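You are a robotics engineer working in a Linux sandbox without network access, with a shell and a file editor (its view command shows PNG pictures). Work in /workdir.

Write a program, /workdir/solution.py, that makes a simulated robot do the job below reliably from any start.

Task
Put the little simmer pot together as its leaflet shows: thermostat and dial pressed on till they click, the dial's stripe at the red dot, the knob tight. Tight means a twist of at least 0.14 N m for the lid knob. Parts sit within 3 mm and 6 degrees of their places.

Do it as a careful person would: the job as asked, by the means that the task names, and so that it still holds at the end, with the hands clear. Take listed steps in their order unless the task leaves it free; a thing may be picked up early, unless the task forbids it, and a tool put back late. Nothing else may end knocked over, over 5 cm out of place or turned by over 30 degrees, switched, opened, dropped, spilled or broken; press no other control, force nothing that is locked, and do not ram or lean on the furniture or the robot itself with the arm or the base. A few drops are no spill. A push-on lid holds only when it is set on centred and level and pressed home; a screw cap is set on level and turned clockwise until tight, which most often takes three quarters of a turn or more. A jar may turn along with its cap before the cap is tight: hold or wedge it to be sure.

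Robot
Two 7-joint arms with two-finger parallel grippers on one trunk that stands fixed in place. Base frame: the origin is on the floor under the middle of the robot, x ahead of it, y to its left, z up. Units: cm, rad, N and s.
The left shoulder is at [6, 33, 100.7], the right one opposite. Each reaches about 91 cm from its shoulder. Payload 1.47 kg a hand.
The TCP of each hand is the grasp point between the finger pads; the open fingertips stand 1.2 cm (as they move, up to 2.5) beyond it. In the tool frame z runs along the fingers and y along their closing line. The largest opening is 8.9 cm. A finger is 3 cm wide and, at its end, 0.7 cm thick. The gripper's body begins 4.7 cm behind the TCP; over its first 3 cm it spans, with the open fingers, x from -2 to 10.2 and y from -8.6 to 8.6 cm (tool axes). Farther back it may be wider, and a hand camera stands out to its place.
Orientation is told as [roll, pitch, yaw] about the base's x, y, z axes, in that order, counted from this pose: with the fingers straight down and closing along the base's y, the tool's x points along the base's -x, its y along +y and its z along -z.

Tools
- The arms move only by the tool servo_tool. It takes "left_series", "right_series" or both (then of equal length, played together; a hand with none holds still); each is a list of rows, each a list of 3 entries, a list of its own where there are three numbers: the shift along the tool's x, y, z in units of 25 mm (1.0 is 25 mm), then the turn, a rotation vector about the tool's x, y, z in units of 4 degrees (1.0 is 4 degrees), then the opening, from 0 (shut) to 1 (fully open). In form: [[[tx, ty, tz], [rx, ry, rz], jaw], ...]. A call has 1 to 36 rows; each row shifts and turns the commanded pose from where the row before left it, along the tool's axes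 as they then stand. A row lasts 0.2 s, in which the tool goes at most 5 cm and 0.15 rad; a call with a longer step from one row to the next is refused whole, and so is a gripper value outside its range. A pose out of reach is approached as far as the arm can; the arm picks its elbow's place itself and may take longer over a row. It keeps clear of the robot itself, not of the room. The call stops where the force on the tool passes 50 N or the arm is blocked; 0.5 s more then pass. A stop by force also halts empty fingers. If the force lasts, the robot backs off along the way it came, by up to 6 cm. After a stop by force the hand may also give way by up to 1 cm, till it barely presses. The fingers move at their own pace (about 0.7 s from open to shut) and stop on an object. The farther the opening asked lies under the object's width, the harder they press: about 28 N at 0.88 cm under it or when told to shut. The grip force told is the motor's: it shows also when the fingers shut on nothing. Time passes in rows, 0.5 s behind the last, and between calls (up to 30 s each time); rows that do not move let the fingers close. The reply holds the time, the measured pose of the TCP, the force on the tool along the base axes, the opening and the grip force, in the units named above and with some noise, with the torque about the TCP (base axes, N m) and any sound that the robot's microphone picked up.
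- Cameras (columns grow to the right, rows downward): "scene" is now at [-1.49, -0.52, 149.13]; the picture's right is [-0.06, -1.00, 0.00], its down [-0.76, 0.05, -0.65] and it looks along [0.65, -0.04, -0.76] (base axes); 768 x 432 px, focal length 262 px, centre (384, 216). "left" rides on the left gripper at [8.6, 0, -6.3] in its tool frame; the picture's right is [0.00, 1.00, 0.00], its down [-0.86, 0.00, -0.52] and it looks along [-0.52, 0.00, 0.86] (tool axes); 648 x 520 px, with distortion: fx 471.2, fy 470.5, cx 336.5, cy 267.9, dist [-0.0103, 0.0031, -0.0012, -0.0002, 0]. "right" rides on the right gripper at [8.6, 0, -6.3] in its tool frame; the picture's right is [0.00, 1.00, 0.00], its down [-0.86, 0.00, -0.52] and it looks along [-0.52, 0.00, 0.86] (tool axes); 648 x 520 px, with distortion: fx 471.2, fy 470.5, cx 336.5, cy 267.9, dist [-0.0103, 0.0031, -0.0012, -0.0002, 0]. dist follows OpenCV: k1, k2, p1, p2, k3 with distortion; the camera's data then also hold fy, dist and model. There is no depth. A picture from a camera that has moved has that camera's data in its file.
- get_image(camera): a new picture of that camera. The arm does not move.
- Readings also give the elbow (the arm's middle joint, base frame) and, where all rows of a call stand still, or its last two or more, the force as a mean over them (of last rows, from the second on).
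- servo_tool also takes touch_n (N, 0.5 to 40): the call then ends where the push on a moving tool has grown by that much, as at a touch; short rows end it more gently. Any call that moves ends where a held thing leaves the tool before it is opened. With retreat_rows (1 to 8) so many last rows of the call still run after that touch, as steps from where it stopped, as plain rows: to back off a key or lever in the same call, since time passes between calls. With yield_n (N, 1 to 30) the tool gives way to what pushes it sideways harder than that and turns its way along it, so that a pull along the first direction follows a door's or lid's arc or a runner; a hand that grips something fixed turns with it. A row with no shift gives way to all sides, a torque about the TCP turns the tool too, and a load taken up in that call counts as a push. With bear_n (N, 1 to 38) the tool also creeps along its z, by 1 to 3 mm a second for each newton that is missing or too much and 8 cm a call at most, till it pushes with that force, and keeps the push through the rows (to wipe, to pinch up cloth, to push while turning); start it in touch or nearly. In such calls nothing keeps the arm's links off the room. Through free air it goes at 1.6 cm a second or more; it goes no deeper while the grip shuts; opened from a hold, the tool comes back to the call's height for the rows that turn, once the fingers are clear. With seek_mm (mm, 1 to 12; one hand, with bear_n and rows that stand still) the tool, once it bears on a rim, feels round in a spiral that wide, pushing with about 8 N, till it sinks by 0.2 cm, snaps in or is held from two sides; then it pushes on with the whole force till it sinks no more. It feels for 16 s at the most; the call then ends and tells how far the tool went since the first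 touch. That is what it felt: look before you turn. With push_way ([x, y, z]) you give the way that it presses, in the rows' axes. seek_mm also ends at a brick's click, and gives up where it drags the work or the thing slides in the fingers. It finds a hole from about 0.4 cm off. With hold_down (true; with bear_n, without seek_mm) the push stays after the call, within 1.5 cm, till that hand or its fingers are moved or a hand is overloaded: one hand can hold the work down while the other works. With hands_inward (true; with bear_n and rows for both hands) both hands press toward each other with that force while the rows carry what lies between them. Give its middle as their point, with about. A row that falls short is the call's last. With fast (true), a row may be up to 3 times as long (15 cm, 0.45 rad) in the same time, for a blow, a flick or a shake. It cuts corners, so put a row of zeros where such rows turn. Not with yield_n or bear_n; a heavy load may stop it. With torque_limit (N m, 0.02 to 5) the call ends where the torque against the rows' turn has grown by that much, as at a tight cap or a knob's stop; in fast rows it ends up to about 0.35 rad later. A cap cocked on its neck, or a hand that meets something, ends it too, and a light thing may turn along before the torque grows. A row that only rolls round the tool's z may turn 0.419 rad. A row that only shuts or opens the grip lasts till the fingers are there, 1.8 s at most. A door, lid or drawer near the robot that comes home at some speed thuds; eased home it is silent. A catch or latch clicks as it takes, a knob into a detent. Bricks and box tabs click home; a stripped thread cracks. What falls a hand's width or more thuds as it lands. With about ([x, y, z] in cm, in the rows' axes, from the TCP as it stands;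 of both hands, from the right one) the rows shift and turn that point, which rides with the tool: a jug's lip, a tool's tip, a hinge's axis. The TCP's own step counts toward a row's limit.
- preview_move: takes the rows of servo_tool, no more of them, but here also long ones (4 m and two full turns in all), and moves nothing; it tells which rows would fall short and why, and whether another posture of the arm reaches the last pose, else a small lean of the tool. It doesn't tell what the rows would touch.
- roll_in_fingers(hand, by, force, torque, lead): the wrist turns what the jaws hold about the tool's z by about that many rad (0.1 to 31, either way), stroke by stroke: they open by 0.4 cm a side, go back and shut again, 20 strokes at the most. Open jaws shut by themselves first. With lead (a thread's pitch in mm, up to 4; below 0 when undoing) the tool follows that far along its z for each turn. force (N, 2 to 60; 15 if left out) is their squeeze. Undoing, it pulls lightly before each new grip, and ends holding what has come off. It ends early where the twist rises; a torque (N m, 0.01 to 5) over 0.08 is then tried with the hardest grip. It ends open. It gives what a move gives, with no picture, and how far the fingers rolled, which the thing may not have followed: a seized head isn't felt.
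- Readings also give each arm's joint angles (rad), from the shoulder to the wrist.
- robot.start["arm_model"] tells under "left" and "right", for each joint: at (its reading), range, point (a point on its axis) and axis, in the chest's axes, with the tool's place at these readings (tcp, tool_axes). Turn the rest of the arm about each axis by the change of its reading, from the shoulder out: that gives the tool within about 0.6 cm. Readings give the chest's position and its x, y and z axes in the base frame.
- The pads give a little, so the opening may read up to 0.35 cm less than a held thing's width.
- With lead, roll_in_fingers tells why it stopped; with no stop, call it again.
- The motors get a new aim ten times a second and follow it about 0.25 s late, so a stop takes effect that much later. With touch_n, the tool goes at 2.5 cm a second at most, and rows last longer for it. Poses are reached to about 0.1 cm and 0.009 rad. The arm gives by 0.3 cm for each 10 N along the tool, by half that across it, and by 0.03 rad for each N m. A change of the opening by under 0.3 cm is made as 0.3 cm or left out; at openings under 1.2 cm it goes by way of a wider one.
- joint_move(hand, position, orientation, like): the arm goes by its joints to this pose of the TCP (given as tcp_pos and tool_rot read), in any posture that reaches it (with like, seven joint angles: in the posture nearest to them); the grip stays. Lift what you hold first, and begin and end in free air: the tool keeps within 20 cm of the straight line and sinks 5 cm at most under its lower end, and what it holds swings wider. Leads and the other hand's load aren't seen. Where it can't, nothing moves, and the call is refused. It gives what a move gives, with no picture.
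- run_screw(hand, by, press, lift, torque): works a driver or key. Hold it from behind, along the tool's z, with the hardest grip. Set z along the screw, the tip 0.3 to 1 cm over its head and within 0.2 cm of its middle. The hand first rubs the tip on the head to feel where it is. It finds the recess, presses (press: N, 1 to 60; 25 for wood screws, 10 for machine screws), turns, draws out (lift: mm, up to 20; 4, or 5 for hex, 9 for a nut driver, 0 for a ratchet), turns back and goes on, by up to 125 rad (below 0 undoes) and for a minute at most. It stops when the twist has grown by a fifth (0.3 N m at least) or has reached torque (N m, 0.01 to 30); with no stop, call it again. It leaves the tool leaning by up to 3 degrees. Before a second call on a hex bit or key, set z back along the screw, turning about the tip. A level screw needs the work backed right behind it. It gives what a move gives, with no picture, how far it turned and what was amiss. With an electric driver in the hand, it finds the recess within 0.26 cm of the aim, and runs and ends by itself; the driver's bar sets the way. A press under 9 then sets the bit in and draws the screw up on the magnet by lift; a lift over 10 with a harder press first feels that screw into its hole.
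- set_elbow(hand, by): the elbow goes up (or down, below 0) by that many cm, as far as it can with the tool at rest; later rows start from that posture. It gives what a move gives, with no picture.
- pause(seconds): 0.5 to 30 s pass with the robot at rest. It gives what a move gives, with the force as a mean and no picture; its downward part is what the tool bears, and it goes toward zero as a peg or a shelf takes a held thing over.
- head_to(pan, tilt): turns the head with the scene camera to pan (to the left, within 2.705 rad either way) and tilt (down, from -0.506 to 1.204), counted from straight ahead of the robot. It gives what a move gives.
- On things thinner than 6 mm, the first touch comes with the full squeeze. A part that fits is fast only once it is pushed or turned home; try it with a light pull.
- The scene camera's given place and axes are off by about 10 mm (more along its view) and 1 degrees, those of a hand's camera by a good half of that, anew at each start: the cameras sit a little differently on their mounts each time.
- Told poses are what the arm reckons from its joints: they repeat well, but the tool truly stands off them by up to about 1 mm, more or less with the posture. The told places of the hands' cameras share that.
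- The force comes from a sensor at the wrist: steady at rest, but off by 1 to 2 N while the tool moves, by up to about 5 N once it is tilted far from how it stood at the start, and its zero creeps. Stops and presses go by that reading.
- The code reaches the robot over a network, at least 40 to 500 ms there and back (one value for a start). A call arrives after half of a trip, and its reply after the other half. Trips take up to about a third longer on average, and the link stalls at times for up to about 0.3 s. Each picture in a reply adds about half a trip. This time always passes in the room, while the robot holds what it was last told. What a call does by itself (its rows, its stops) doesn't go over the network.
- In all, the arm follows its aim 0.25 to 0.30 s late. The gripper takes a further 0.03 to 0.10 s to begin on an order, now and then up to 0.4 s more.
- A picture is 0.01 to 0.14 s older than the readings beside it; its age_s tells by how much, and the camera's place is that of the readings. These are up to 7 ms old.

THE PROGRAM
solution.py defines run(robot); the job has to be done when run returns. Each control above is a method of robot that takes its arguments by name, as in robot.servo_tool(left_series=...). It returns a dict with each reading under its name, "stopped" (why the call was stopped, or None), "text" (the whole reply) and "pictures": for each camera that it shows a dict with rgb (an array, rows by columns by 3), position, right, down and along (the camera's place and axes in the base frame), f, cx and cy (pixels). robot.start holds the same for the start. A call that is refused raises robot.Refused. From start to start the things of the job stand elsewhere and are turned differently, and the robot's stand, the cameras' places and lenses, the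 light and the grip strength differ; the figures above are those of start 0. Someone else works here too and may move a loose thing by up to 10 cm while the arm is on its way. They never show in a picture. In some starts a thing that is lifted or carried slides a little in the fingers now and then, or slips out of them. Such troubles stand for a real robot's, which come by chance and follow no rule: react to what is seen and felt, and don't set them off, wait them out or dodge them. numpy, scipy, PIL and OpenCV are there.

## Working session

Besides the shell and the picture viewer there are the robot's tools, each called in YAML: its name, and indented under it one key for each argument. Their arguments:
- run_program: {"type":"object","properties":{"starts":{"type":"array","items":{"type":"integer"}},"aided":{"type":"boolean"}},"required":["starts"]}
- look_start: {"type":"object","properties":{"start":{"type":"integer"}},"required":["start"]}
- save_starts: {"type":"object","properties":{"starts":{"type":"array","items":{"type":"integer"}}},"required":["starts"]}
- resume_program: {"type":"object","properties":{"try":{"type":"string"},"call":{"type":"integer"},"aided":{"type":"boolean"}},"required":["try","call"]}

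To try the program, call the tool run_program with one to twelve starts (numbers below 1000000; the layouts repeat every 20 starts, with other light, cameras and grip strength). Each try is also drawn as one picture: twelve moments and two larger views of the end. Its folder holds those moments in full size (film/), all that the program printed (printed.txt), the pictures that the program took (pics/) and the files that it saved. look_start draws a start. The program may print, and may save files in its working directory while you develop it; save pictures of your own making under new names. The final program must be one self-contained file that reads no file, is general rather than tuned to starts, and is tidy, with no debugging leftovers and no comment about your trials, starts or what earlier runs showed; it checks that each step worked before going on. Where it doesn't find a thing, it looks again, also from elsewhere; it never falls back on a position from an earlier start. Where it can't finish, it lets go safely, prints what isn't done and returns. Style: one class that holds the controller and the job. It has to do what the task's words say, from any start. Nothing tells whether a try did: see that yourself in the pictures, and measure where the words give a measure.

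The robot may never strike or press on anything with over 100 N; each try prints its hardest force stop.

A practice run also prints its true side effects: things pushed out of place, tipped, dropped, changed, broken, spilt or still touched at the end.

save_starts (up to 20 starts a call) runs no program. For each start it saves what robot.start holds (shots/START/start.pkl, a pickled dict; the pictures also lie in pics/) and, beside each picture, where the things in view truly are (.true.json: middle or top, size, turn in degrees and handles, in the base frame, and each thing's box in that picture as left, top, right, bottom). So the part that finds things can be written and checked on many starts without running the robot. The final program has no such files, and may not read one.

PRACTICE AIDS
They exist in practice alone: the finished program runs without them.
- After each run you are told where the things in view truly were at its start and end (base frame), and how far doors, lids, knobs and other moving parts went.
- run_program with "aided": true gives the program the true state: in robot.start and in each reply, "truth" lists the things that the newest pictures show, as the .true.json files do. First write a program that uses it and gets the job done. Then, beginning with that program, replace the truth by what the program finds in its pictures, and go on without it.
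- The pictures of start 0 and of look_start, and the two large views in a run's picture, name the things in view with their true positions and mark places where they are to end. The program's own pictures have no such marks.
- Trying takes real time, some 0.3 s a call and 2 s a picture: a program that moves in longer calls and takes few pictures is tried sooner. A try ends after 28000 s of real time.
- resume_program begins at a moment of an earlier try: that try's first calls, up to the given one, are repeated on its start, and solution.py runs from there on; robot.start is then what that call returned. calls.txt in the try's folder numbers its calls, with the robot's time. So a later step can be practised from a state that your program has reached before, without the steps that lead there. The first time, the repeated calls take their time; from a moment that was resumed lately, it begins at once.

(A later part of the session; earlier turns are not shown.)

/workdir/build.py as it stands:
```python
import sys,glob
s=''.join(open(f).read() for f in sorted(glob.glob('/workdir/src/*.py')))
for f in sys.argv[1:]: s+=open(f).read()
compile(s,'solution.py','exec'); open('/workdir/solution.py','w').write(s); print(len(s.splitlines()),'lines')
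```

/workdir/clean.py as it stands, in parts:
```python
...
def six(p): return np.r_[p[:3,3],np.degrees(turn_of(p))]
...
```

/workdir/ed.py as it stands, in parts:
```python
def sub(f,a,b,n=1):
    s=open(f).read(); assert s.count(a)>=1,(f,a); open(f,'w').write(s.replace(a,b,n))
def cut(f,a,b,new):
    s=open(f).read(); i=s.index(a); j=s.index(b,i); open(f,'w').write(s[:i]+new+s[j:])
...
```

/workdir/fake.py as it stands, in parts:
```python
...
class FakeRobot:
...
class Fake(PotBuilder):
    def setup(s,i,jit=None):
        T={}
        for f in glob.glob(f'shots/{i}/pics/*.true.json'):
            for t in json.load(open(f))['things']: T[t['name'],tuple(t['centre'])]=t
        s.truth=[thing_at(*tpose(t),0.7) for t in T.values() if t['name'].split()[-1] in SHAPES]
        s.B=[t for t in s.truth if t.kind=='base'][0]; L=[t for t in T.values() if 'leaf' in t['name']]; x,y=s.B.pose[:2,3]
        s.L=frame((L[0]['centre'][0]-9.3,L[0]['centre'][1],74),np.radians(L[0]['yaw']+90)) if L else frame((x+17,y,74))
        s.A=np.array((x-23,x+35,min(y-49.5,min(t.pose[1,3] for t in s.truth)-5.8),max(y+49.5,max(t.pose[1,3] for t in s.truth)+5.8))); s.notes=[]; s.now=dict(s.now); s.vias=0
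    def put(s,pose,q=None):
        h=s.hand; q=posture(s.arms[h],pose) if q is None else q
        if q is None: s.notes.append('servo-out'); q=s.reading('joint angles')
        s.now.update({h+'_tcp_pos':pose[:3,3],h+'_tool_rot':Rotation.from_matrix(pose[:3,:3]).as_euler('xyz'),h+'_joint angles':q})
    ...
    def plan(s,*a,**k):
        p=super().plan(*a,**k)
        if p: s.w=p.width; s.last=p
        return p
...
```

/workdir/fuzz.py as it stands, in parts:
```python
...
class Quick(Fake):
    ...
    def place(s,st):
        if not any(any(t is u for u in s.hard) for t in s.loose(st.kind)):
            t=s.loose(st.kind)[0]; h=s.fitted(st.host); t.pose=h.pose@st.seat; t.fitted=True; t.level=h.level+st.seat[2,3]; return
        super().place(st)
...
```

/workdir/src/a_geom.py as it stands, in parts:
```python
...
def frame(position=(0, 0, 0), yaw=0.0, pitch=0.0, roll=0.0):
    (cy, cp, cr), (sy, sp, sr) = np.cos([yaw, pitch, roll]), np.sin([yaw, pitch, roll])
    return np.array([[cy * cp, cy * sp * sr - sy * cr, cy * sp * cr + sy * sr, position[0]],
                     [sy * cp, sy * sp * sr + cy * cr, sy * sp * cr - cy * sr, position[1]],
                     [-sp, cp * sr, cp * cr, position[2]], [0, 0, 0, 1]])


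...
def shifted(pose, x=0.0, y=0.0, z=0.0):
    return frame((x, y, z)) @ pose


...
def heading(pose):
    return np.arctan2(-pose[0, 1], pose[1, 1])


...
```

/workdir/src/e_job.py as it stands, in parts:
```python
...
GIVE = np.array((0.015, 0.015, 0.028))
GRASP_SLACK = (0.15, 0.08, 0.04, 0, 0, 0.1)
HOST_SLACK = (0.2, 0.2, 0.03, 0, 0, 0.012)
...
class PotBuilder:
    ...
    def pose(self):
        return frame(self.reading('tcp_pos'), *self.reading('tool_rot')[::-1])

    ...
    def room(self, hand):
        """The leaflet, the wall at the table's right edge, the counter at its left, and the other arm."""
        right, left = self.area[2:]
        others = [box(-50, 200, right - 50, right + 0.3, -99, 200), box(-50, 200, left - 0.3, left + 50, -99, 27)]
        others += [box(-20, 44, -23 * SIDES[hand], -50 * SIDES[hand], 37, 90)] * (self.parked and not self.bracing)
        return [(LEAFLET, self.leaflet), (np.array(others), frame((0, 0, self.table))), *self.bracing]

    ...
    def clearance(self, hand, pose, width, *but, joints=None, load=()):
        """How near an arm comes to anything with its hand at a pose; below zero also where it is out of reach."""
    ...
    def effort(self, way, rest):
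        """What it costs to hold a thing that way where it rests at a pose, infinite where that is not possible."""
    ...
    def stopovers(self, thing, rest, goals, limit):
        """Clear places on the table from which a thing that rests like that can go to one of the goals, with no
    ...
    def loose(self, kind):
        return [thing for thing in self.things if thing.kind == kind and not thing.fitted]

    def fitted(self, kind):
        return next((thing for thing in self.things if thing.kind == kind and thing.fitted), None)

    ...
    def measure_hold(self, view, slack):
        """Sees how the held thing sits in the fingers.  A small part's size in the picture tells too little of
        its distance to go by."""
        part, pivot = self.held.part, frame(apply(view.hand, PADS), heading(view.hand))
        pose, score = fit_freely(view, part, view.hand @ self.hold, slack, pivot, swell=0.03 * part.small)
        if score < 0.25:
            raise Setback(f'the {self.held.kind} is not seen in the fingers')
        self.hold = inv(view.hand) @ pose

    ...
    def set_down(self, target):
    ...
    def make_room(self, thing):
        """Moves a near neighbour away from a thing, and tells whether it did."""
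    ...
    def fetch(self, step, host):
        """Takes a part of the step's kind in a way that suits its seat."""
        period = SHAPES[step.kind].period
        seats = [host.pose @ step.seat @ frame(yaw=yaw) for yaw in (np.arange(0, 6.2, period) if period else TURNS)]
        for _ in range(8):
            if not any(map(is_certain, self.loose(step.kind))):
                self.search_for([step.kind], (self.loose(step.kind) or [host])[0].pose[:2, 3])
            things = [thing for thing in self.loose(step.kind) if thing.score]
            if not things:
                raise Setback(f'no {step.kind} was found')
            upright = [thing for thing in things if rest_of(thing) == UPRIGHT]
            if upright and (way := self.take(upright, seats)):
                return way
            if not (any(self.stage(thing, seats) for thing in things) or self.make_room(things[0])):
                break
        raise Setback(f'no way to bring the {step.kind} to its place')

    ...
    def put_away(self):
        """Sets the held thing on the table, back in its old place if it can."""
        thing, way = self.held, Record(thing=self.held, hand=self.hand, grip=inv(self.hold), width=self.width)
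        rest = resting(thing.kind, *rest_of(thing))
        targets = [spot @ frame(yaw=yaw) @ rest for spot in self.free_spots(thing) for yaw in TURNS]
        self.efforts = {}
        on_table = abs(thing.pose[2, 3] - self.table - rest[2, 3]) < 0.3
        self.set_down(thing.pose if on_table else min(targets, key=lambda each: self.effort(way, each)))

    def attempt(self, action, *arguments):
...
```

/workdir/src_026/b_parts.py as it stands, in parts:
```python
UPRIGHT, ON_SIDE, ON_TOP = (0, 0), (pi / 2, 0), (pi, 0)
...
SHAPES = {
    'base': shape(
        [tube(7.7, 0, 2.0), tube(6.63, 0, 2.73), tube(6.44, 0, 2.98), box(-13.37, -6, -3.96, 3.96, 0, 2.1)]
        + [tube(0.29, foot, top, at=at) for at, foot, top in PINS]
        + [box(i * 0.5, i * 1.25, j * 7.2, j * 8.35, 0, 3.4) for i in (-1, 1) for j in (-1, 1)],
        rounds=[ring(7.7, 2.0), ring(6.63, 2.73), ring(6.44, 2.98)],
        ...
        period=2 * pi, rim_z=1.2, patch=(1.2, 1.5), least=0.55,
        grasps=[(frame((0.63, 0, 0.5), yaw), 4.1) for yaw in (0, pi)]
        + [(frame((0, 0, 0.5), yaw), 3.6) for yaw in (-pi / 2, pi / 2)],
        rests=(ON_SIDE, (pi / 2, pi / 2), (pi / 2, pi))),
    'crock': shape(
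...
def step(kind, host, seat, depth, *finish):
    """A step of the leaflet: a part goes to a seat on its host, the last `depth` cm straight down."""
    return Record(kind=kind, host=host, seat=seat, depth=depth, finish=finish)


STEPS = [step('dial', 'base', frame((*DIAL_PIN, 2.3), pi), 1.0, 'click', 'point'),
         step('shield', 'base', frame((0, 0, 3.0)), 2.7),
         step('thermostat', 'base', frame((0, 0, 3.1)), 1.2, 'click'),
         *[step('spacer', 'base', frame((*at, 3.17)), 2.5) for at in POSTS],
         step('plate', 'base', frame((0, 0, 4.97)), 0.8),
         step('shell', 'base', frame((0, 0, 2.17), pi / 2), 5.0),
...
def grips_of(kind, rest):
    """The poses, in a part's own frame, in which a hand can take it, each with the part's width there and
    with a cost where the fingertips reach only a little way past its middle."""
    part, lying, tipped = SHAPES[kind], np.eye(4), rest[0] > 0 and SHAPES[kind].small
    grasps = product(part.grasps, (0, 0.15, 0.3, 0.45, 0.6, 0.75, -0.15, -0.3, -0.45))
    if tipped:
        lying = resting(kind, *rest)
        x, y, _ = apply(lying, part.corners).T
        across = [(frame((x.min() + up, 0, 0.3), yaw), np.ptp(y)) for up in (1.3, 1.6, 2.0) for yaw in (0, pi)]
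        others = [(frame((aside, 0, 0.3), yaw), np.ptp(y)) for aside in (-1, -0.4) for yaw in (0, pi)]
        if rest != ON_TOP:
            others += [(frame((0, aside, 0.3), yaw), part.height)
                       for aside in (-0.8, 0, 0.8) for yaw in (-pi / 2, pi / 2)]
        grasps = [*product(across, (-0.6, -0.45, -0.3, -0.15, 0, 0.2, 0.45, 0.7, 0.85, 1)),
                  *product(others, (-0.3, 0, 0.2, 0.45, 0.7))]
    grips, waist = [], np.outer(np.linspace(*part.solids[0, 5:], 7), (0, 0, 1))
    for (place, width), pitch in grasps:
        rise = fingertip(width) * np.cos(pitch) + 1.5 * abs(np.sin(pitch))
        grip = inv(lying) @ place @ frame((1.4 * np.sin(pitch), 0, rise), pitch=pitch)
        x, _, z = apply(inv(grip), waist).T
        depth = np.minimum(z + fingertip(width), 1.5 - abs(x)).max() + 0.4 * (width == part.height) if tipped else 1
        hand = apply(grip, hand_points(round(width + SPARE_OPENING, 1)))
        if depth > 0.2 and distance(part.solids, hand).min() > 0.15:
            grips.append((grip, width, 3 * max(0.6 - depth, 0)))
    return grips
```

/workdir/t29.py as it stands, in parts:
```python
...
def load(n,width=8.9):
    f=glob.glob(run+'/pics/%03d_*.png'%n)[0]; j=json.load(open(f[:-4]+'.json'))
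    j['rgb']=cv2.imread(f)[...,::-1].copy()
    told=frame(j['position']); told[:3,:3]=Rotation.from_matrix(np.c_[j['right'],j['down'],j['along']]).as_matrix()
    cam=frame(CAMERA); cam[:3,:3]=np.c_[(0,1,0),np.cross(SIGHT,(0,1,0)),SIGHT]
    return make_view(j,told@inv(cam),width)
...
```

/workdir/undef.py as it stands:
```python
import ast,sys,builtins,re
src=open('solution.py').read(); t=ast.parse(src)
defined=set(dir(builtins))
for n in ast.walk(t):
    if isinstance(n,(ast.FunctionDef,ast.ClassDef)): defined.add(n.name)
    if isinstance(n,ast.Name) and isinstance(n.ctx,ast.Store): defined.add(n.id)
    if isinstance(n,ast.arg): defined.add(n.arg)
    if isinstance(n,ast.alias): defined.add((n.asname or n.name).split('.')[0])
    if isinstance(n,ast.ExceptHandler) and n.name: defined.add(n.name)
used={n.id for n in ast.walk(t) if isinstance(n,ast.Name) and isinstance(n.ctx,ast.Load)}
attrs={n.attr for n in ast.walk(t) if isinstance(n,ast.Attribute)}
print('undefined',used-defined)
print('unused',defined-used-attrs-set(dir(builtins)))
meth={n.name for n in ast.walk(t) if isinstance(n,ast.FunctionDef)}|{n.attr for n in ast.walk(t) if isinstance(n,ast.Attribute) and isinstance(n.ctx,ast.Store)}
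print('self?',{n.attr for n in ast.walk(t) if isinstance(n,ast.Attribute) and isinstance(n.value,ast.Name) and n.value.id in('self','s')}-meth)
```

```bash
cd /workdir && cat ed.py t34.py && sed -n 1,80p fuzz.py && cat fake.py | head -120
```

```text
def sub(f,a,b,n=1):
    s=open(f).read(); assert s.count(a)>=1,(f,a); open(f,'w').write(s.replace(a,b,n))
def cut(f,a,b,new):
    s=open(f).read(); i=s.index(a); j=s.index(b,i); open(f,'w').write(s[:i]+new+s[j:])
J='src/e_job.py'; V='src/c_vision.py'; P='src/b_parts.py'; A='src/d_arm.py'; G='src/a_geom.py'
import sys
sys.argv=sys.argv[:1]
exec(open('/workdir/fake.py').read())
from clean import raw
for n in (77,80,101,121,140,159,176,194): 
    h=raw('runs/028_start2016',n).hand; print(n,'yaw %.2f pitch %.2f'%(heading(h),np.arcsin(-h[2,0])),end='; ')
print()
b=Fake(FakeRobot(pickle.load(open('shots/16/start.pkl','rb')))); b.setup(16)
b.base=b.B; b.B.fitted=True; b.things=b.truth; b.area=b.A; b.leaflet=b.L; b.parked=True; b.hand='right'; b.put(frame((33,-31,114),pi))
d=b.loose('dial')[0]; d.pose=frame((38.4,-22.2,74),np.radians(101-90))
seat=b.base.pose@STEPS[0].seat
def show(w,t0):
    p=w.start@w.grip
    print(w.hand,'yaw %.2f tilt %.2f cost %.1f'%(heading(p),np.arcsin(-p[2,0]),w.cost),[round(float(b.clearance(w.hand,shifted(p,z=z),4.1,d)),2) for z in range(0,11)],'%.1fs'%(time.time()-t0))
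for b.setbacks in (0,3,7):
    t0=time.time(); w=b.plan([d],[seat]) or b.plan([d],b.stopovers(d,UPRIGHT,[seat],2.3))
    if w: show(w,t0)
print(len(hand_points(4.1)))
# offline planner fuzz: one part of a layout is moved by up to 10 cm; plans only the parts near it
import sys
ARGS=sys.argv[1:]; sys.argv=sys.argv[:1]
exec(open('/workdir/fake.py').read())
class Quick(Fake):
    def survey(s):
        s.base=s.B; s.B.fitted=True; s.things=s.truth; s.area=s.A; s.leaflet=s.L; s.parked=True; s.hand='right'; s.put(frame((33,-31,114),pi)); s.hand='left'; s.put(frame((33,31,114),pi))
    def screw(s,st): pass
    def click(s,st): pass
    def search_for(s,*a): pass
    def recover(s): raise KeyError
    def place(s,st):
        if not any(any(t is u for u in s.hard) for t in s.loose(st.kind)):
            t=s.loose(st.kind)[0]; h=s.fitted(st.host); t.pose=h.pose@st.seat; t.fitted=True; t.level=h.level+st.seat[2,3]; return
        super().place(st)
for seed in range(int(ARGS[0]),int(ARGS[1])):
    g=np.random.default_rng(seed); i=seed%20; t0=time.time(); b=Quick(FakeRobot(pickle.load(open(f'shots/{i}/start.pkl','rb')))); b.setup(i)
    b.A[2:]=b.B.pose[1,3]+np.array((-49.6,50)); b.A[2]=min(b.A[2],min(t.pose[1,3]-t.part.radius for t in b.truth)-1); L=[t for t in b.truth if t.kind!='base']
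    for _ in range(9999):
        t=L[g.integers(len(L))]; P=shifted(t.pose,*polar(g.uniform(4,10),g.uniform(0,7))); m=middle_of(t.part,P); R=t.part.radius
        gaps=[distance(u.part.solids*[1,1,1,1,1,0,0]+[0,0,0,0,0,-9,19] if tilt(u.pose)<1 else np.array([tube(1.6,-9,9)]),apply(inv(u.pose),[m]))[0]-R for u in b.truth if u is not t]
        inside=any(apart(u.pose,P)<u.part.radius for u in b.truth if u is not t)
        edge=min(m[0]-R-b.A[0],m[1]-R-b.A[2],b.A[3]-m[1]-R); leaf=distance(LEAFLET[:1],apply(inv(b.L),[m]))[0]-R+1.2
        if min(gaps)>0.4 and not inside and edge>1.5 and leaf>0.5 and min(min(gaps),edge-2,leaf-2)<2.5: break
    t.pose=P; b.hard=[u for u in L if apart(u.pose,P)<t.part.radius+u.part.radius+8]
    try: b.build(); r='ok'
    except KeyError: r='FAIL'
    print(seed,r,t.kind,m[:2].round(1),'gap %.1f edge %.1f leaf %.1f'%(min(gaps),edge,leaf),'%.0fs'%(time.time()-t0),' | '.join(b.notes) if r!='ok' else len(b.notes),flush=True)
import sys,json,glob,pickle,time
exec(''.join(open(f).read() for f in sorted(glob.glob('/workdir/src/*.py')))+open('/workdir/hook.py').read())
class FakeRobot:
    class Refused(Exception): pass
    def __init__(s,start): s.start=start
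class Fake(PotBuilder):
    def setup(s,i,jit=None):
        T={}
        for f in glob.glob(f'shots/{i}/pics/*.true.json'):
            for t in json.load(open(f))['things']: T[t['name'],tuple(t['centre'])]=t
        s.truth=[thing_at(*tpose(t),0.7) for t in T.values() if t['name'].split()[-1] in SHAPES]
        s.B=[t for t in s.truth if t.kind=='base'][0]; L=[t for t in T.values() if 'leaf' in t['name']]; x,y=s.B.pose[:2,3]
        s.L=frame((L[0]['centre'][0]-9.3,L[0]['centre'][1],74),np.radians(L[0]['yaw']+90)) if L else frame((x+17,y,74))
        s.A=np.array((x-23,x+35,min(y-49.5,min(t.pose[1,3] for t in s.truth)-5.8),max(y+49.5,max(t.pose[1,3] for t in s.truth)+5.8))); s.notes=[]; s.now=dict(s.now); s.vias=0
    def put(s,pose,q=None):
        h=s.hand; q=posture(s.arms[h],pose) if q is None else q
        if q is None: s.notes.append('servo-out'); q=s.reading('joint angles')
        s.now.update({h+'_tcp_pos':pose[:3,3],h+'_tool_rot':Rotation.from_matrix(pose[:3,:3]).as_euler('xyz'),h+'_joint angles':q})
    def call(s,control,**a):
        if control=='joint_move': s.put(frame(a['position'],*a['orientation'][::-1]),np.array(a['like'])); s.vias+=1
        s.now[s.hand+'_width']=s.jaws[s.hand] or s.w
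    def servo(s,legs,**o): s.put(legs[-1][0]); s.now[s.hand+'_width']=s.jaws[s.hand] or s.w
    def look(s): return Record(hand=s.pose())
    def observe(s,*a): pass
    def measure_hold(s,*a): return 1
    def inspect(s,step,thing): return thing.pose,True
    def press(s,f): pass
    def find_pot(s): pass
    def click(s,t): s.sounds=['snap']; super().click(t)
    def turn_knob(s,knob,stroke,hold): s.travel(shifted(stroke[0],z=5)); s.put(shifted(stroke[-2],z=4))
    def feel_in(s,seat): s.put(seat@inv(s.hold)); return True
    def centre(s,*a): pass
    def plan_screwing(s,*a):
        t0=time.time(); p=super().plan_screwing(*a); s.notes.append('SCREW holder %s yaw %.2f tilt %.2f q %s; n%d tilt %.2f %.1fs'%(p[0],heading(p[1]),tilt(p[1]),posture(s.arms[p[0]],p[1]),len(p[3]),tilt(p[3][0]),time.time()-t0)); return p
    def measure_host(s,v,h): return 1
    def plan(s,*a,**k):
        p=super().plan(*a,**k)
        if p: s.w=p.width; s.last=p
        return p
    def travel(s,g):
        n=s.vias; super().travel(g)
        if s.vias-n>1: s.notes.append('via')
    def lower(s,goal,slow,touch): s.put(goal); return slow==2.0
    def release(s):
        p=s.last; s.notes.append('%s:%s%.2f%s c%.1f'%(s.held.kind[:5],s.hand[0],tilt(p.thing.pose@p.grip),'>%.2f'%tilt(p.target@p.grip) if tilt(p.thing.pose)>1 else '',p.cost)); super().release()
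    def survey(s):
        s.use('right'); s.travel(frame((52,-2,112),-pi/2,0.45))
        s.base=s.B; s.B.fitted=True; s.things=[s.B]; x,y,_=s.B.pose[:3,3]
        s.area, s.leaflet = np.array((x - 25, x + 35, y - 47.5, y + 47.5)), frame((x + 10, y, s.table))
        for hand,side in SIDES.items():
            s.use(hand); point=apply(s.B.pose,(-1,0,3)); az=bearing(s.arms[hand],point)
            W=[(point,span,az+side*turn,pitch) for turn,pitch,span in [(0.6, 0, 27), (2.2, 0.1, 30), (3.6, 0.5, 24), (5.4, 0, 24)]]+[(np.array((x-3,y+side*aside,74)),47,side*pi/2,pitch) for aside,pitch in ((10,.4),(37,.2))]
            for k,w in enumerate(W):
                s.look_at(*w); d=inv(aimed_at(*w))@s.pose()
                if norm(d[:3,3])>5 or norm(turn_of(d))>0.35: s.notes.append('look%s%d(%.0f,%.1f)'%(hand[0],k,norm(d[:3,3]),norm(turn_of(d))))
        s.things=s.truth; s.area=s.A; s.leaflet=s.L
for i in map(int,sys.argv[1:]):
    t0=time.time(); b=Fake(FakeRobot(pickle.load(open(f'shots/{i}/start.pkl','rb')))); b.setup(i)
    try: b.build()
    except Setback as e: print('SETBACK',e)
    print(i,'%.0fs'%(time.time()-t0),' | '.join(b.notes),flush=True)
```

```bash
cd /workdir && ls runs | tail -15; cat runs/028_start2010/printed.txt | head -40; ls runs/028_start2010 runs/028_start2010/pics | head -30
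```

```text
027_start147
027_start153
027_start156
028_start2008
028_start2009
028_start2010
028_start2011
028_start2012
028_start2013
028_start2014
028_start2015
028_start2016
028_start2017
028_start2018
028_start2019
the handle is not seen in its place
no way to bring the handle to its place
no way to bring the handle to its place
no way to bring the handle to its place
no way to bring the handle to its place
no way to bring the handle to its place
no way to bring the handle to its place
no way to bring the handle to its place
Not done: place the handle, place the crock, place the lid, place the knob, screw the knob, centre the lid
runs/028_start2010:
calls.txt
film
film.png
pics
printed.txt
solution.py

runs/028_start2010/pics:
000_left.json
000_left.png
000_right.json
000_right.png
000_scene.json
000_scene.png
004_right.json
004_right.png
007_right.json
007_right.png
009_right.json
009_right.png
013_right.json
013_right.png
016_right.json
016_right.png
020_right.json
020_right.png
022_right.json
022_right.png
026_left.json
```

```bash
cd /workdir && cat > e2.py <<'E'
from ed import *
sub(J,"swell=0.03 * part.small","swell=0.01 * part.small")
sub(J,"GRASP_SLACK = (0.15, 0.08, 0.04, 0, 0, 0.1)","GRASP_SLACK = (0.15, 0.08, 0.08, 0, 0, 0.1)")
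sub(P,"[(frame((0, 0, 0.5), yaw), 3.6) for yaw in (-pi / 2, pi / 2)],","[(frame((0, y, 0.5), yaw), 3.6) for yaw in (-pi / 2, pi / 2) for y in (0, -1, 1)],")
E
python3 e2.py
cat > t38.py <<'E'
import sys
sys.argv=sys.argv[:1]
exec(open('/workdir/fake.py').read())
b=Fake(FakeRobot(pickle.load(open('shots/10/start.pkl','rb')))); b.setup(10)
b.base=b.B; b.B.fitted=True; b.things=b.truth; b.area=b.A; b.leaflet=b.L; b.parked=True; b.hand='right'; b.put(frame((33,-31,114),pi))
print(six(b.L),six(b.B.pose))
for st in STEPS[:9]:
    t=b.loose(st.kind)[0]; h=b.fitted(st.host); t.pose=h.pose@st.seat; t.fitted=True
d=b.loose('handle')[0]; seat=b.fitted('shell').pose@STEPS[9].seat
def show(w,t0):
    p=w.start@w.grip
    print(w.hand,'yaw %.2f tilt %.2f cost %.1f'%(heading(p),np.arcsin(-p[2,0]),w.cost),w.grip[:3,3],[round(float(b.clearance(w.hand,shifted(p,z=z),w.width+1.3,d)),2) for z in range(0,11,2)],'%.1fs'%(time.time()-t0))
for x,yaw in ((60,-101),(60.5,-90),(60.5,0),(60,45),(59,-101)):
    d.pose=frame((x,-18.5,74),np.radians(yaw)); t0=time.time(); print(x,yaw,end=': ')
    w=b.plan([d],[seat])
    if w: show(w,t0); continue
    for lim in (2.3,3.5,5):
        S=b.stopovers(d,UPRIGHT,[seat],lim); w=S and b.plan([d],S)
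        if w: print('stop',lim,end=' '); show(w,t0); break
    else: print('none')
E
./py t38.py; ./py t34.py
```

```text
[ 62.7 -11.6  74.    0.    0.    1. ] [49.1  -3.15 74.    0.    0.    3.  ]
60 -101: stop 2.3 right yaw -0.19 tilt -0.00 cost 3.2 [ 0.   -1.    2.92] [0.48, 0.65, 1.48, 2.48, 2.65, 3.0] 3.9s
60.5 -90: stop 2.3 left yaw -0.00 tilt -0.30 cost 6.1 [-0.   -1.41  3.26] [0.37, 1.33, 1.53, 2.37, 2.49, 2.49] 2.5s
60.5 0: none
60 45: none
59 -101: stop 2.3 right yaw -0.19 tilt -0.00 cost 2.1 [ 0.   -1.    2.92] [1.48, 1.48, 2.48, 2.65, 3.0, 3.0] 6.4s
77 yaw -1.82 pitch 0.60; 80 yaw -2.11 pitch 0.60; 101 yaw -1.90 pitch 0.60; 121 yaw -1.90 pitch 0.60; 140 yaw -1.89 pitch 0.60; 159 yaw -1.87 pitch 0.60; 176 yaw -1.89 pitch 0.60; 194 yaw -2.16 pitch 0.60; 
1237
```

```bash
cd /workdir && cat > e3.py <<'E'
from ed import *
cut(P,"        grasps=[(frame((0.63, 0, 0.5), yaw), 4.1)","        rests=(ON_SIDE, (pi / 2, pi / 2)",
"""        grasps=[(frame((x, 0, 0.5), yaw), 4.1) for yaw in (0, pi) for x in (0.63, -0.9, 1.8)]
        + [(frame((0, y, 0.5), yaw), 3.6) for yaw in (-pi / 2, pi / 2) for y in (0, -1.1, 1.1)],
""")
sub(P,"    with a cost where the fingertips reach only a little way past its middle.\"\"\"","    with a cost where the fingertips reach only a little way past its middle or take it off its middle.\"\"\"")
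sub(P,"            grips.append((grip, width, 3 * max(0.6 - depth, 0)))",
"""            off_middle = part.small and not tipped and norm(place[:2, 3]) > 0.7
            grips.append((grip, width, 3 * max(0.6 - depth, 0) + 2 * off_middle))""")
E
python3 e3.py; ./py t38.py
(python3 fuzz.py 0 40 > f1.txt 2>&1 &) ; timeout 550 python3 fuzz.py 40 80 > f2.txt 2>&1; cat f1.txt f2.txt | cut -c1-260
```

```text
[ 62.7 -11.6  74.    0.    0.    1. ] [49.1  -3.15 74.    0.    0.    3.  ]
60 -101: stop 2.3 right yaw -0.19 tilt -0.00 cost 5.0 [ 0.   -1.1   2.92] [0.57, 0.65, 1.57, 2.57, 2.65, 3.0] 4.8s
60.5 -90: stop 2.3 left yaw -0.00 tilt -0.30 cost 7.9 [-0.   -1.51  3.26] [0.47, 1.38, 1.53, 2.39, 2.39, 2.39] 3.4s
60.5 0: stop 2.3 left yaw -0.00 tilt -0.30 cost 8.2 [-1.31  0.    3.21] [0.29, 1.26, 1.56, 2.29, 2.59, 2.59] 3.5s
60 45: none
59 -101: stop 2.3 right yaw -0.19 tilt -0.00 cost 3.1 [0.   0.   2.92] [0.5, 0.65, 1.5, 2.5, 2.65, 3.0] 7.0s
0 ok knob [ 54.1 -12.6] gap 1.0 edge 13.0 leaf 23.8 25s 5
1 ok handle [ 56.7 -13. ] gap 1.3 edge 11.1 leaf 24.0 4s 2
2 ok thermostat [42.8 10.3] gap 1.2 edge 9.3 leaf 32.1 17s 7
3 ok spacer [38.5 17.1] gap 1.2 edge 14.3 leaf 20.7 9s 4
4 ok lid [ 46.5 -33.4] gap 0.5 edge 8.5 leaf 18.6 9s 5
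5 ok spacer [ 41.5 -11.9] gap 2.1 edge 18.1 leaf 22.2 7s 5
6 ok shell [67.2 23.5] gap 0.6 edge 17.8 leaf 4.8 32s 7
7 ok spacer [33.5 13.7] gap 1.5 edge 4.0 leaf 34.4 26s 6
8 ok shield [63.7 39.1] gap 4.9 edge 1.6 leaf 13.9 10s 4
9 ok knob [ 46.2 -42. ] gap 7.2 edge 4.1 leaf 28.3 3s 2
10 ok spacer [39.6 16.6] gap 0.6 edge 12.7 leaf 21.8 32s 7
11 ok spacer [ 43.8 -16.2] gap 1.0 edge 7.0 leaf 31.4 9s 3
12 ok handle [ 44.6 -37.3] gap 1.8 edge 5.7 leaf 29.4 7s 6
13 ok knob [ 53.8 -22.6] gap 1.4 edge 5.7 leaf 31.1 6s 3
14 ok thermostat [36.4  7.2] gap 1.5 edge 4.0 leaf 30.1 14s 5
15 ok spacer [66.8 46.5] gap 6.4 edge 3.3 leaf 22.8 11s 6
16 ok handle [ 38.  -12.1] gap 1.7 edge 12.7 leaf 19.0 6s 4
17 ok thermostat [37.6 21.6] gap 0.4 edge 9.8 leaf 28.2 39s 10
18 ok plate [40.2 36.4] gap 1.4 edge 7.0 leaf 16.7 26s 8
19 ok shell [49.  17.4] gap 1.5 edge 12.2 leaf 10.9 35s 9
20 ok plate [60.8 40. ] gap 8.8 edge 4.5 leaf 13.1 2s 2
21 ok knob [ 48.4 -33.3] gap 0.9 edge 3.7 leaf 33.1 8s 5
22 ok thermostat [42.2 11.4] gap 0.7 edge 8.7 leaf 32.7 65s 10
40 ok handle [ 62.6 -27.4] gap 1.0 edge 19.7 leaf 14.4 7s 4
41 ok handle [ 56.4 -44.3] gap 6.5 edge 1.8 leaf 24.2 8s 5
42 ok handle [ 49.3 -42.7] gap 5.2 edge 2.8 leaf 19.5 6s 6
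43 ok shield [50.1 27.8] gap 3.1 edge 10.1 leaf 3.4 8s 5
44 ok shell [59.  20.4] gap 2.0 edge 18.8 leaf 3.8 33s 6
45 ok dial [ 40.3 -34.6] gap 2.3 edge 12.3 leaf 24.7 4s 3
46 ok handle [ 52.8 -13.3] gap 2.2 edge 9.7 leaf 25.4 6s 3
47 ok spacer [32.8 21.9] gap 5.1 edge 3.3 leaf 35.1 4s 3
48 ok spacer [45.2 37.1] gap 1.9 edge 8.9 leaf 29.1 8s 4
49 ok handle [ 45.4 -12.2] gap 2.5 edge 6.8 leaf 28.2 20s 5
50 ok crock [ 37.2 -19.8] gap 3.8 edge 3.7 leaf 18.3 13s 6
51 ok plate [45.5 16.9] gap 0.4 edge 3.9 leaf 24.9 35s 8
52 ok handle [47.2 -8.1] gap 1.9 edge 8.3 leaf 26.7 4s 3
53 ok spacer [51.5  4.7] gap 0.7 edge 4.2 leaf 34.2 10s 4
54 ok plate [44.9 33.5] gap 3.2 edge 2.2 leaf 15.1 4s 2
55 ok thermostat [46.  16.9] gap 2.4 edge 1.9 leaf 36.1 28s 6
56 ok lid [ 57.6 -39. ] gap 8.6 edge 3.6 leaf 14.3 2s 2
57 ok crock [ 43.8 -15.7] gap 0.6 edge 9.6 leaf 15.6 29s 9
58 ok crock [ 68.1 -37.2] gap 16.8 edge 3.8 leaf 14.7 3s 3
59 ok spacer [36.1 28.5] gap 1.1 edge 7.2 leaf 31.9 8s 4
60 ok dial [ 52.4 -13.5] gap 0.7 edge 11.4 leaf 25.7 8s 4
61 ok lid [ 74.9 -40.2] gap 10.1 edge 2.0 leaf 12.5 3s 1
62 ok handle [ 40.9 -41.6] gap 5.8 edge 3.9 leaf 27.9 12s 5
63 ok shield [51.7 35.6] gap 3.1 edge 2.3 leaf 7.8 6s 4
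64 ok spacer [38.4  4.6] gap 2.1 edge 6.1 leaf 32.3 2s 1
65 ok shield [61.5 41.4] gap 10.4 edge 3.7 leaf 20.8 2s 1
66 ok dial [ 45.5 -37.9] gap 4.3 edge 3.3 leaf 33.8 3s 2
67 ok handle [ 35.4 -14.5] gap 6.7 edge 4.3 leaf 30.8 5s 4
68 ok shield [77.2 36.9] gap 14.9 edge 3.7 leaf 11.8 2s 2
69 ok shield [80.2 34.7] gap 7.5 edge 11.1 leaf 4.4 3s 2
70 ok plate [39.3 27.9] gap 0.9 edge 7.6 leaf 17.1 11s 6
71 ok spacer [39.2  6.1] gap 2.7 edge 2.4 leaf 36.0 4s 3
72 ok plate [49.6 38.1] gap 2.4 edge 7.4 leaf 21.2 4s 3
73 ok handle [ 52.6 -11.4] gap 4.7 edge 3.7 leaf 31.4 13s 6
74 ok spacer [35.4  3.1] gap 2.1 edge 3.2 leaf 31.5 4s 3
75 ok crock [ 66.8 -23.7] gap 1.3 edge 16.3 leaf 8.9 4s 2
76 ok thermostat [33.9 35.5] gap 1.3 edge 10.1 leaf 28.8 28s 5
77 ok thermostat [33.5 20.1] gap 0.9 edge 5.7 leaf 32.3 33s 8
78 ok handle [ 31.8 -25.2] gap 4.9 edge 1.6 leaf 26.2 10s 5
79 ok knob [ 36.4 -22.4] gap 1.8 edge 6.7 leaf 29.9 5s 3
```

```bash
cd /workdir && cat > e4.py <<'E'
from ed import *
sub(J,'''        """Takes a part of the step's kind in a way that suits its seat."""
        period = SHAPES[step.kind].period
''','''        """Takes a part of the step's kind in a way that suits its seat; after repeated setbacks, with more room."""
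        if self.setbacks in (3, 5):
            any(self.make_room(thing) for thing in self.loose(step.kind) if thing.score)
        period = SHAPES[step.kind].period
''')
sub(J,'''        on_table = abs(thing.pose[2, 3] - self.table - rest[2, 3]) < 0.3
        self.set_down(thing.pose if on_table else min(targets, key=lambda each: self.effort(way, each)))
''','''        if abs(thing.pose[2, 3] - self.table - rest[2, 3]) < 0.3 or not targets:
            targets = [thing.pose]
        self.set_down(min(targets, key=lambda each: self.effort(way, each)))
''')
E
python3 e4.py; cat f1.txt | tail -17 | cut -c1-200; pgrep -f fuzz.py
(python3 fake.py 0 1 2 3 4 5 6 7 8 9 > f1.txt 2>&1 &) ; timeout 560 python3 fake.py 10 11 12 13 14 15 16 17 18 19 > f2.txt 2>&1; cat f1.txt f2.txt | sed 's/via | //g' | cut -c1-420
```

```text
8 ok shield [63.7 39.1] gap 4.9 edge 1.6 leaf 13.9 10s 4
9 ok knob [ 46.2 -42. ] gap 7.2 edge 4.1 leaf 28.3 3s 2
10 ok spacer [39.6 16.6] gap 0.6 edge 12.7 leaf 21.8 32s 7
11 ok spacer [ 43.8 -16.2] gap 1.0 edge 7.0 leaf 31.4 9s 3
12 ok handle [ 44.6 -37.3] gap 1.8 edge 5.7 leaf 29.4 7s 6
13 ok knob [ 53.8 -22.6] gap 1.4 edge 5.7 leaf 31.1 6s 3
14 ok thermostat [36.4  7.2] gap 1.5 edge 4.0 leaf 30.1 14s 5
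15 ok spacer [66.8 46.5] gap 6.4 edge 3.3 leaf 22.8 11s 6
16 ok handle [ 38.  -12.1] gap 1.7 edge 12.7 leaf 19.0 6s 4
17 ok thermostat [37.6 21.6] gap 0.4 edge 9.8 leaf 28.2 39s 10
18 ok plate [40.2 36.4] gap 1.4 edge 7.0 leaf 16.7 26s 8
19 ok shell [49.  17.4] gap 1.5 edge 12.2 leaf 10.9 35s 9
20 ok plate [60.8 40. ] gap 8.8 edge 4.5 leaf 13.1 2s 2
21 ok knob [ 48.4 -33.3] gap 0.9 edge 3.7 leaf 33.1 8s 5
22 ok thermostat [42.2 11.4] gap 0.7 edge 8.7 leaf 32.7 65s 10
23 ok shield [66.2 35.5] gap 16.3 edge 2.4 leaf 7.2 3s 2
24 ok handle [ 42.6 -37.7] gap 0.5 edge 8.7 leaf 26.4 6s 4
26119
0 75s dial:r0.00 c2.1 | shiel:l0.45 c6.5 | therm:l0.00>0.00 c0.9 | therm:l0.45>0.82 c4.9 | therm:l0.00 c2.8 | space:l0.00 c4.0 | space:l0.00 c2.8 | space:l0.00 c3.4 | plate:l0.00 c1.8 | shell:l0.00 c1.5 | handl:r0.00 c2.3 | handl:r0.15 c5.7 | crock:r0.00 c1.7 | lid:r0.15 c2.9 | knob:r0.15 c2.5 | SCREW holder left yaw -0.00 tilt 1.10 q [ 0.7   0.34  0.    2.08 -1.93  0.66 -0.76]; n12 tilt 0.00 12.7s | servo-out | via
1 75s lookr5(6,0.1) | dial:r0.00 c2.5 | shiel:l0.00 c3.3 | therm:r0.70>0.57 c5.8 | therm:r0.00 c3.6 | space:r0.45 c4.9 | space:l0.00 c3.1 | space:l0.00 c4.0 | plate:l0.00 c1.8 | shell:l0.00 c1.5 | handl:r0.00 c2.4 | handl:r0.30 c2.7 | handl:l0.15 c3.1 | crock:r0.00 c2.0 | lid:r0.30 c3.5 | knob:r0.30 c3.4 | SCREW holder right yaw 1.05 tilt 1.10 q [0.36 0.44 0.   1.94 1.89 0.64 0.83]; n9 tilt 0.15 9.7s | via
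2 91s lookr5(6,0.1) | dial:r0.00 c2.3 | shiel:l0.00 c2.9 | therm:r0.45>0.82 c4.9 | therm:r0.00 c2.3 | space:r0.00 c2.9 | space:r0.00 c2.9 | space:l0.00 c2.7 | plate:l0.00 c1.5 | shell:l0.00 c1.4 | handl:r0.00 c1.8 | handl:r0.00 c3.3 | crock:r0.00 c1.5 | lid:r0.30 c3.3 | knob:r0.15 c2.3 | SCREW holder left yaw -0.00 tilt 1.10 q [ 0.79  0.17  0.    2.31 -1.91  0.73 -0.7 ]; n12 tilt 0.00 14.1s | via
3 101s dial:r0.00 c2.6 | shiel:l0.00 c2.8 | therm:l0.00>0.00 c2.2 | therm:r0.45>0.82 c4.5 | therm:r0.00 c3.0 | space:r0.00 c2.8 | space:r0.00 c2.7 | space:l0.00 c3.1 | plate:l0.00 c2.2 | shell:l0.00 c1.3 | handl:r0.00 c1.7 | handl:r0.45 c5.3 | crock:r0.00 c1.3 | lid:r0.00 c1.6 | knob:r0.00 c2.0 | SCREW holder right yaw 1.31 tilt 1.10 q [ 0.19 -0.02  0.    2.56  1.65  0.93  0.68]; n12 tilt 0.00 10.9s | via
4 58s dial:r0.00 c2.7 | shiel:l0.00 c2.9 | therm:l0.30>0.30 c3.1 | therm:l0.70>0.57 c5.1 | therm:l0.00 c2.3 | space:l0.00 c3.0 | space:l0.00 c2.8 | space:l0.15 c4.1 | plate:l0.00 c1.8 | shell:l0.00 c1.3 | handl:r0.00 c1.5 | handl:r0.00 c2.9 | crock:r0.00 c1.5 | lid:r0.00 c1.7 | knob:r0.15 c2.1 | SCREW holder right yaw -0.00 tilt 1.10 q [ 0.83  0.18  0.    2.3  -1.87  0.76 -0.71]; n12 tilt 0.00 9.9s | via
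5 61s lookr4(6,0.1) | lookr5(11,0.3) | dial:r0.00 c2.3 | shiel:l0.00 c2.8 | therm:l0.00>0.00 c1.4 | therm:l0.45>0.82 c4.9 | therm:l0.00 c2.3 | space:l0.00 c2.7 | space:l0.00 c2.9 | space:l0.30 c4.2 | plate:l0.00 c1.6 | shell:l0.00 c1.3 | handl:l0.00 c1.5 | handl:l0.30 c3.9 | crock:l0.00 c1.8 | lid:r0.15 c2.7 | knob:r0.15 c2.8 | SCREW holder left yaw -1.31 tilt 1.10 q [ 0.35 -0.01  0.    2.54  1.79  0.84  0.67]; n12 t
6 65s lookr5(6,0.2) | dial:r0.00 c2.8 | shiel:l0.00 c3.1 | therm:l0.15>1.12 c5.1 | therm:l0.00 c3.0 | space:l0.45 c4.8 | space:l0.00 c2.9 | space:l0.00 c3.7 | plate:l0.00 c1.7 | shell:l0.00 c1.6 | handl:r0.00 c2.0 | handl:r0.00 c1.7 | handl:l0.00 c3.5 | crock:r0.00 c1.6 | lid:r0.15 c3.2 | knob:r0.15 c2.9 | SCREW holder left yaw -1.05 tilt 1.10 q [0.35 0.37 0.   2.04 1.92 0.65 0.78]; n11 tilt 0.15 6.1s | via
10 83s dial:r0.30 c3.8 | shiel:l0.00 c2.8 | therm:l0.45>0.82 c4.7 | therm:r0.00 c2.1 | space:l0.00 c2.8 | space:l0.00 c3.0 | space:l0.15 c4.2 | plate:l0.00 c1.9 | shell:l0.00 c1.5 | handl:l0.00 c1.6 | handl:r0.00 c1.3 | crock:r0.00 c1.4 | lid:r0.00 c1.7 | knob:r0.30 c3.6 | SCREW holder right yaw -0.00 tilt 1.10 q [ 0.9   0.03  0.    2.5  -1.84  0.81 -0.67]; n12 tilt 0.00 16.3s | via
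11 102s dial:r0.00 c2.3 | shiel:l0.00 c3.2 | therm:l0.00>0.00 c1.8 | therm:l0.85>0.42 c5.1 | therm:l0.15 c4.0 | space:r0.00 c2.7 | space:r0.00 c2.8 | space:r0.30 c5.4 | plate:r0.00 c1.5 | shell:r0.00 c1.5 | handl:r0.00 c1.6 | handl:r0.00 c2.3 | crock:r0.00 c1.5 | lid:r0.15 c3.2 | knob:r0.00 c1.3 | SCREW holder left yaw -1.31 tilt 1.10 q [0.53 0.48 0.   1.88 1.78 0.69 0.88]; n12 tilt 0.00 11.9s | via
12 75s lookr5(6,0.1) | dial:r0.00 c2.2 | shiel:l0.00 c3.0 | therm:r0.15>1.12 c8.2 | therm:l0.00 c2.6 | space:l0.00 c3.3 | space:l0.00 c2.8 | space:l0.00 c2.9 | plate:l0.00 c1.6 | shell:l0.00 c1.4 | handl:r0.00 c1.7 | handl:r0.45 c3.3 | handl:r0.00 c3.5 | crock:r0.00 c1.6 | lid:r0.15 c2.9 | knob:r0.00 c2.4 | SCREW holder left yaw -0.00 tilt 1.10 q [ 0.73  0.26  0.    2.19 -1.94  0.69 -0.73]; n12 tilt 0.00 13.0s | via
13 49s lookr5(6,0.2) | lookl1(5,0.0) | dial:r0.45 c5.2 | shiel:l0.00 c3.5 | therm:l0.15 c4.1 | space:l0.45 c4.9 | space:l0.15 c3.7 | space:r0.15 c4.0 | plate:l0.00 c2.5 | shell:l0.00 c2.0 | handl:r0.15 c3.9 | handl:l0.15 c4.7 | crock:r0.00 c2.7 | lid:r0.45 c4.2 | knob:r0.45 c3.9 | SCREW holder left yaw -1.05 tilt 1.10 q [0.3  0.51 0.   1.84 1.79 0.67 0.9 ]; n9 tilt 0.45 5.7s | via
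14 55s dial:r0.15 c3.4 | shiel:l0.00 c3.1 | therm:l0.70>0.57 c5.0 | therm:l0.00 c2.5 | space:r0.00 c2.7 | space:r0.00 c2.9 | space:r0.00 c3.1 | plate:l0.00 c1.7 | shell:l0.00 c1.5 | handl:r0.00 c1.9 | handl:r0.00 c2.0 | crock:r0.00 c1.4 | lid:r0.00 c1.8 | knob:r0.00 c1.5 | SCREW holder right yaw 1.05 tilt 1.10 q [0.2  0.06 0.   2.46 1.88 0.78 0.67]; n12 tilt 0.00 9.5s | via
15 47s lookr5(6,0.1) | dial:r0.00 c2.3 | shiel:l0.00 c3.5 | therm:l0.30>0.97 c5.8 | therm:l0.15 c3.6 | space:l0.45 c5.7 | space:l0.00 c3.3 | space:l0.00 c4.4 | plate:l0.00 c1.8 | shell:l0.00 c1.6 | handl:r0.00 c2.3 | handl:r0.15 c2.2 | handl:l0.00 c2.9 | crock:r0.00 c2.0 | lid:r0.30 c3.5 | knob:r0.30 c3.4 | SCREW holder right yaw 1.05 tilt 1.10 q [0.35 0.44 0.   1.95 1.88 0.64 0.83]; n9 tilt 0.15 4.9s | servo-out | v
16 55s lookr5(10,0.0) | dial:r0.00 c2.9 | shiel:l0.00 c2.8 | therm:l0.45>0.82 c5.1 | therm:l0.00 c2.2 | space:l0.00 c2.7 | space:r0.00 c3.2 | space:l0.30 c4.2 | plate:l0.00 c1.7 | shell:l0.00 c1.2 | handl:l0.00 c2.7 | handl:r0.15 c3.3 | crock:r0.00 c1.4 | lid:r0.00 c1.8 | knob:l0.15 c2.9 | SCREW holder left yaw -1.31 tilt 1.10 q [0.37 0.   0.   2.53 1.8  0.83 0.67]; n12 tilt 0.00 10.8s | via
17 66s lookr5(9,0.3) | dial:r0.00 c2.6 | shiel:l0.00 c2.8 | therm:l0.00>0.00 c0.7 | therm:r0.85>0.42 c4.8 | therm:r0.00 c2.5 | space:r0.00 c3.3 | space:l0.00 c2.9 | space:l0.15 c3.4 | plate:l0.00 c1.6 | shell:l0.00 c1.3 | handl:l0.00 c1.6 | handl:r0.15 c4.8 | crock:r0.00 c1.4 | lid:r0.15 c2.4 | knob:r0.15 c2.1 | SCREW holder left yaw -0.00 tilt 1.10 q [ 0.92  0.08  0.    2.44 -1.81  0.82 -0.69]; n12 tilt 0.00 9.2s | 
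```

```bash
cd /workdir && pkill -f fuzz.py; pkill -f fake.py; python3 - <<'E'
from ed import *
sub(P,"for x in (0.63, -0.9, 1.8)]","for x in (0.63, -0.9)]")
E
awk 'length>120' src/*.py; python3 build.py hook.py; python3 undef.py
```

```text
1858 lines
undefined set()
unused {'__init__', 'extra', '__getattr__', 'screw', '_', 'centre'}
self? set()
```

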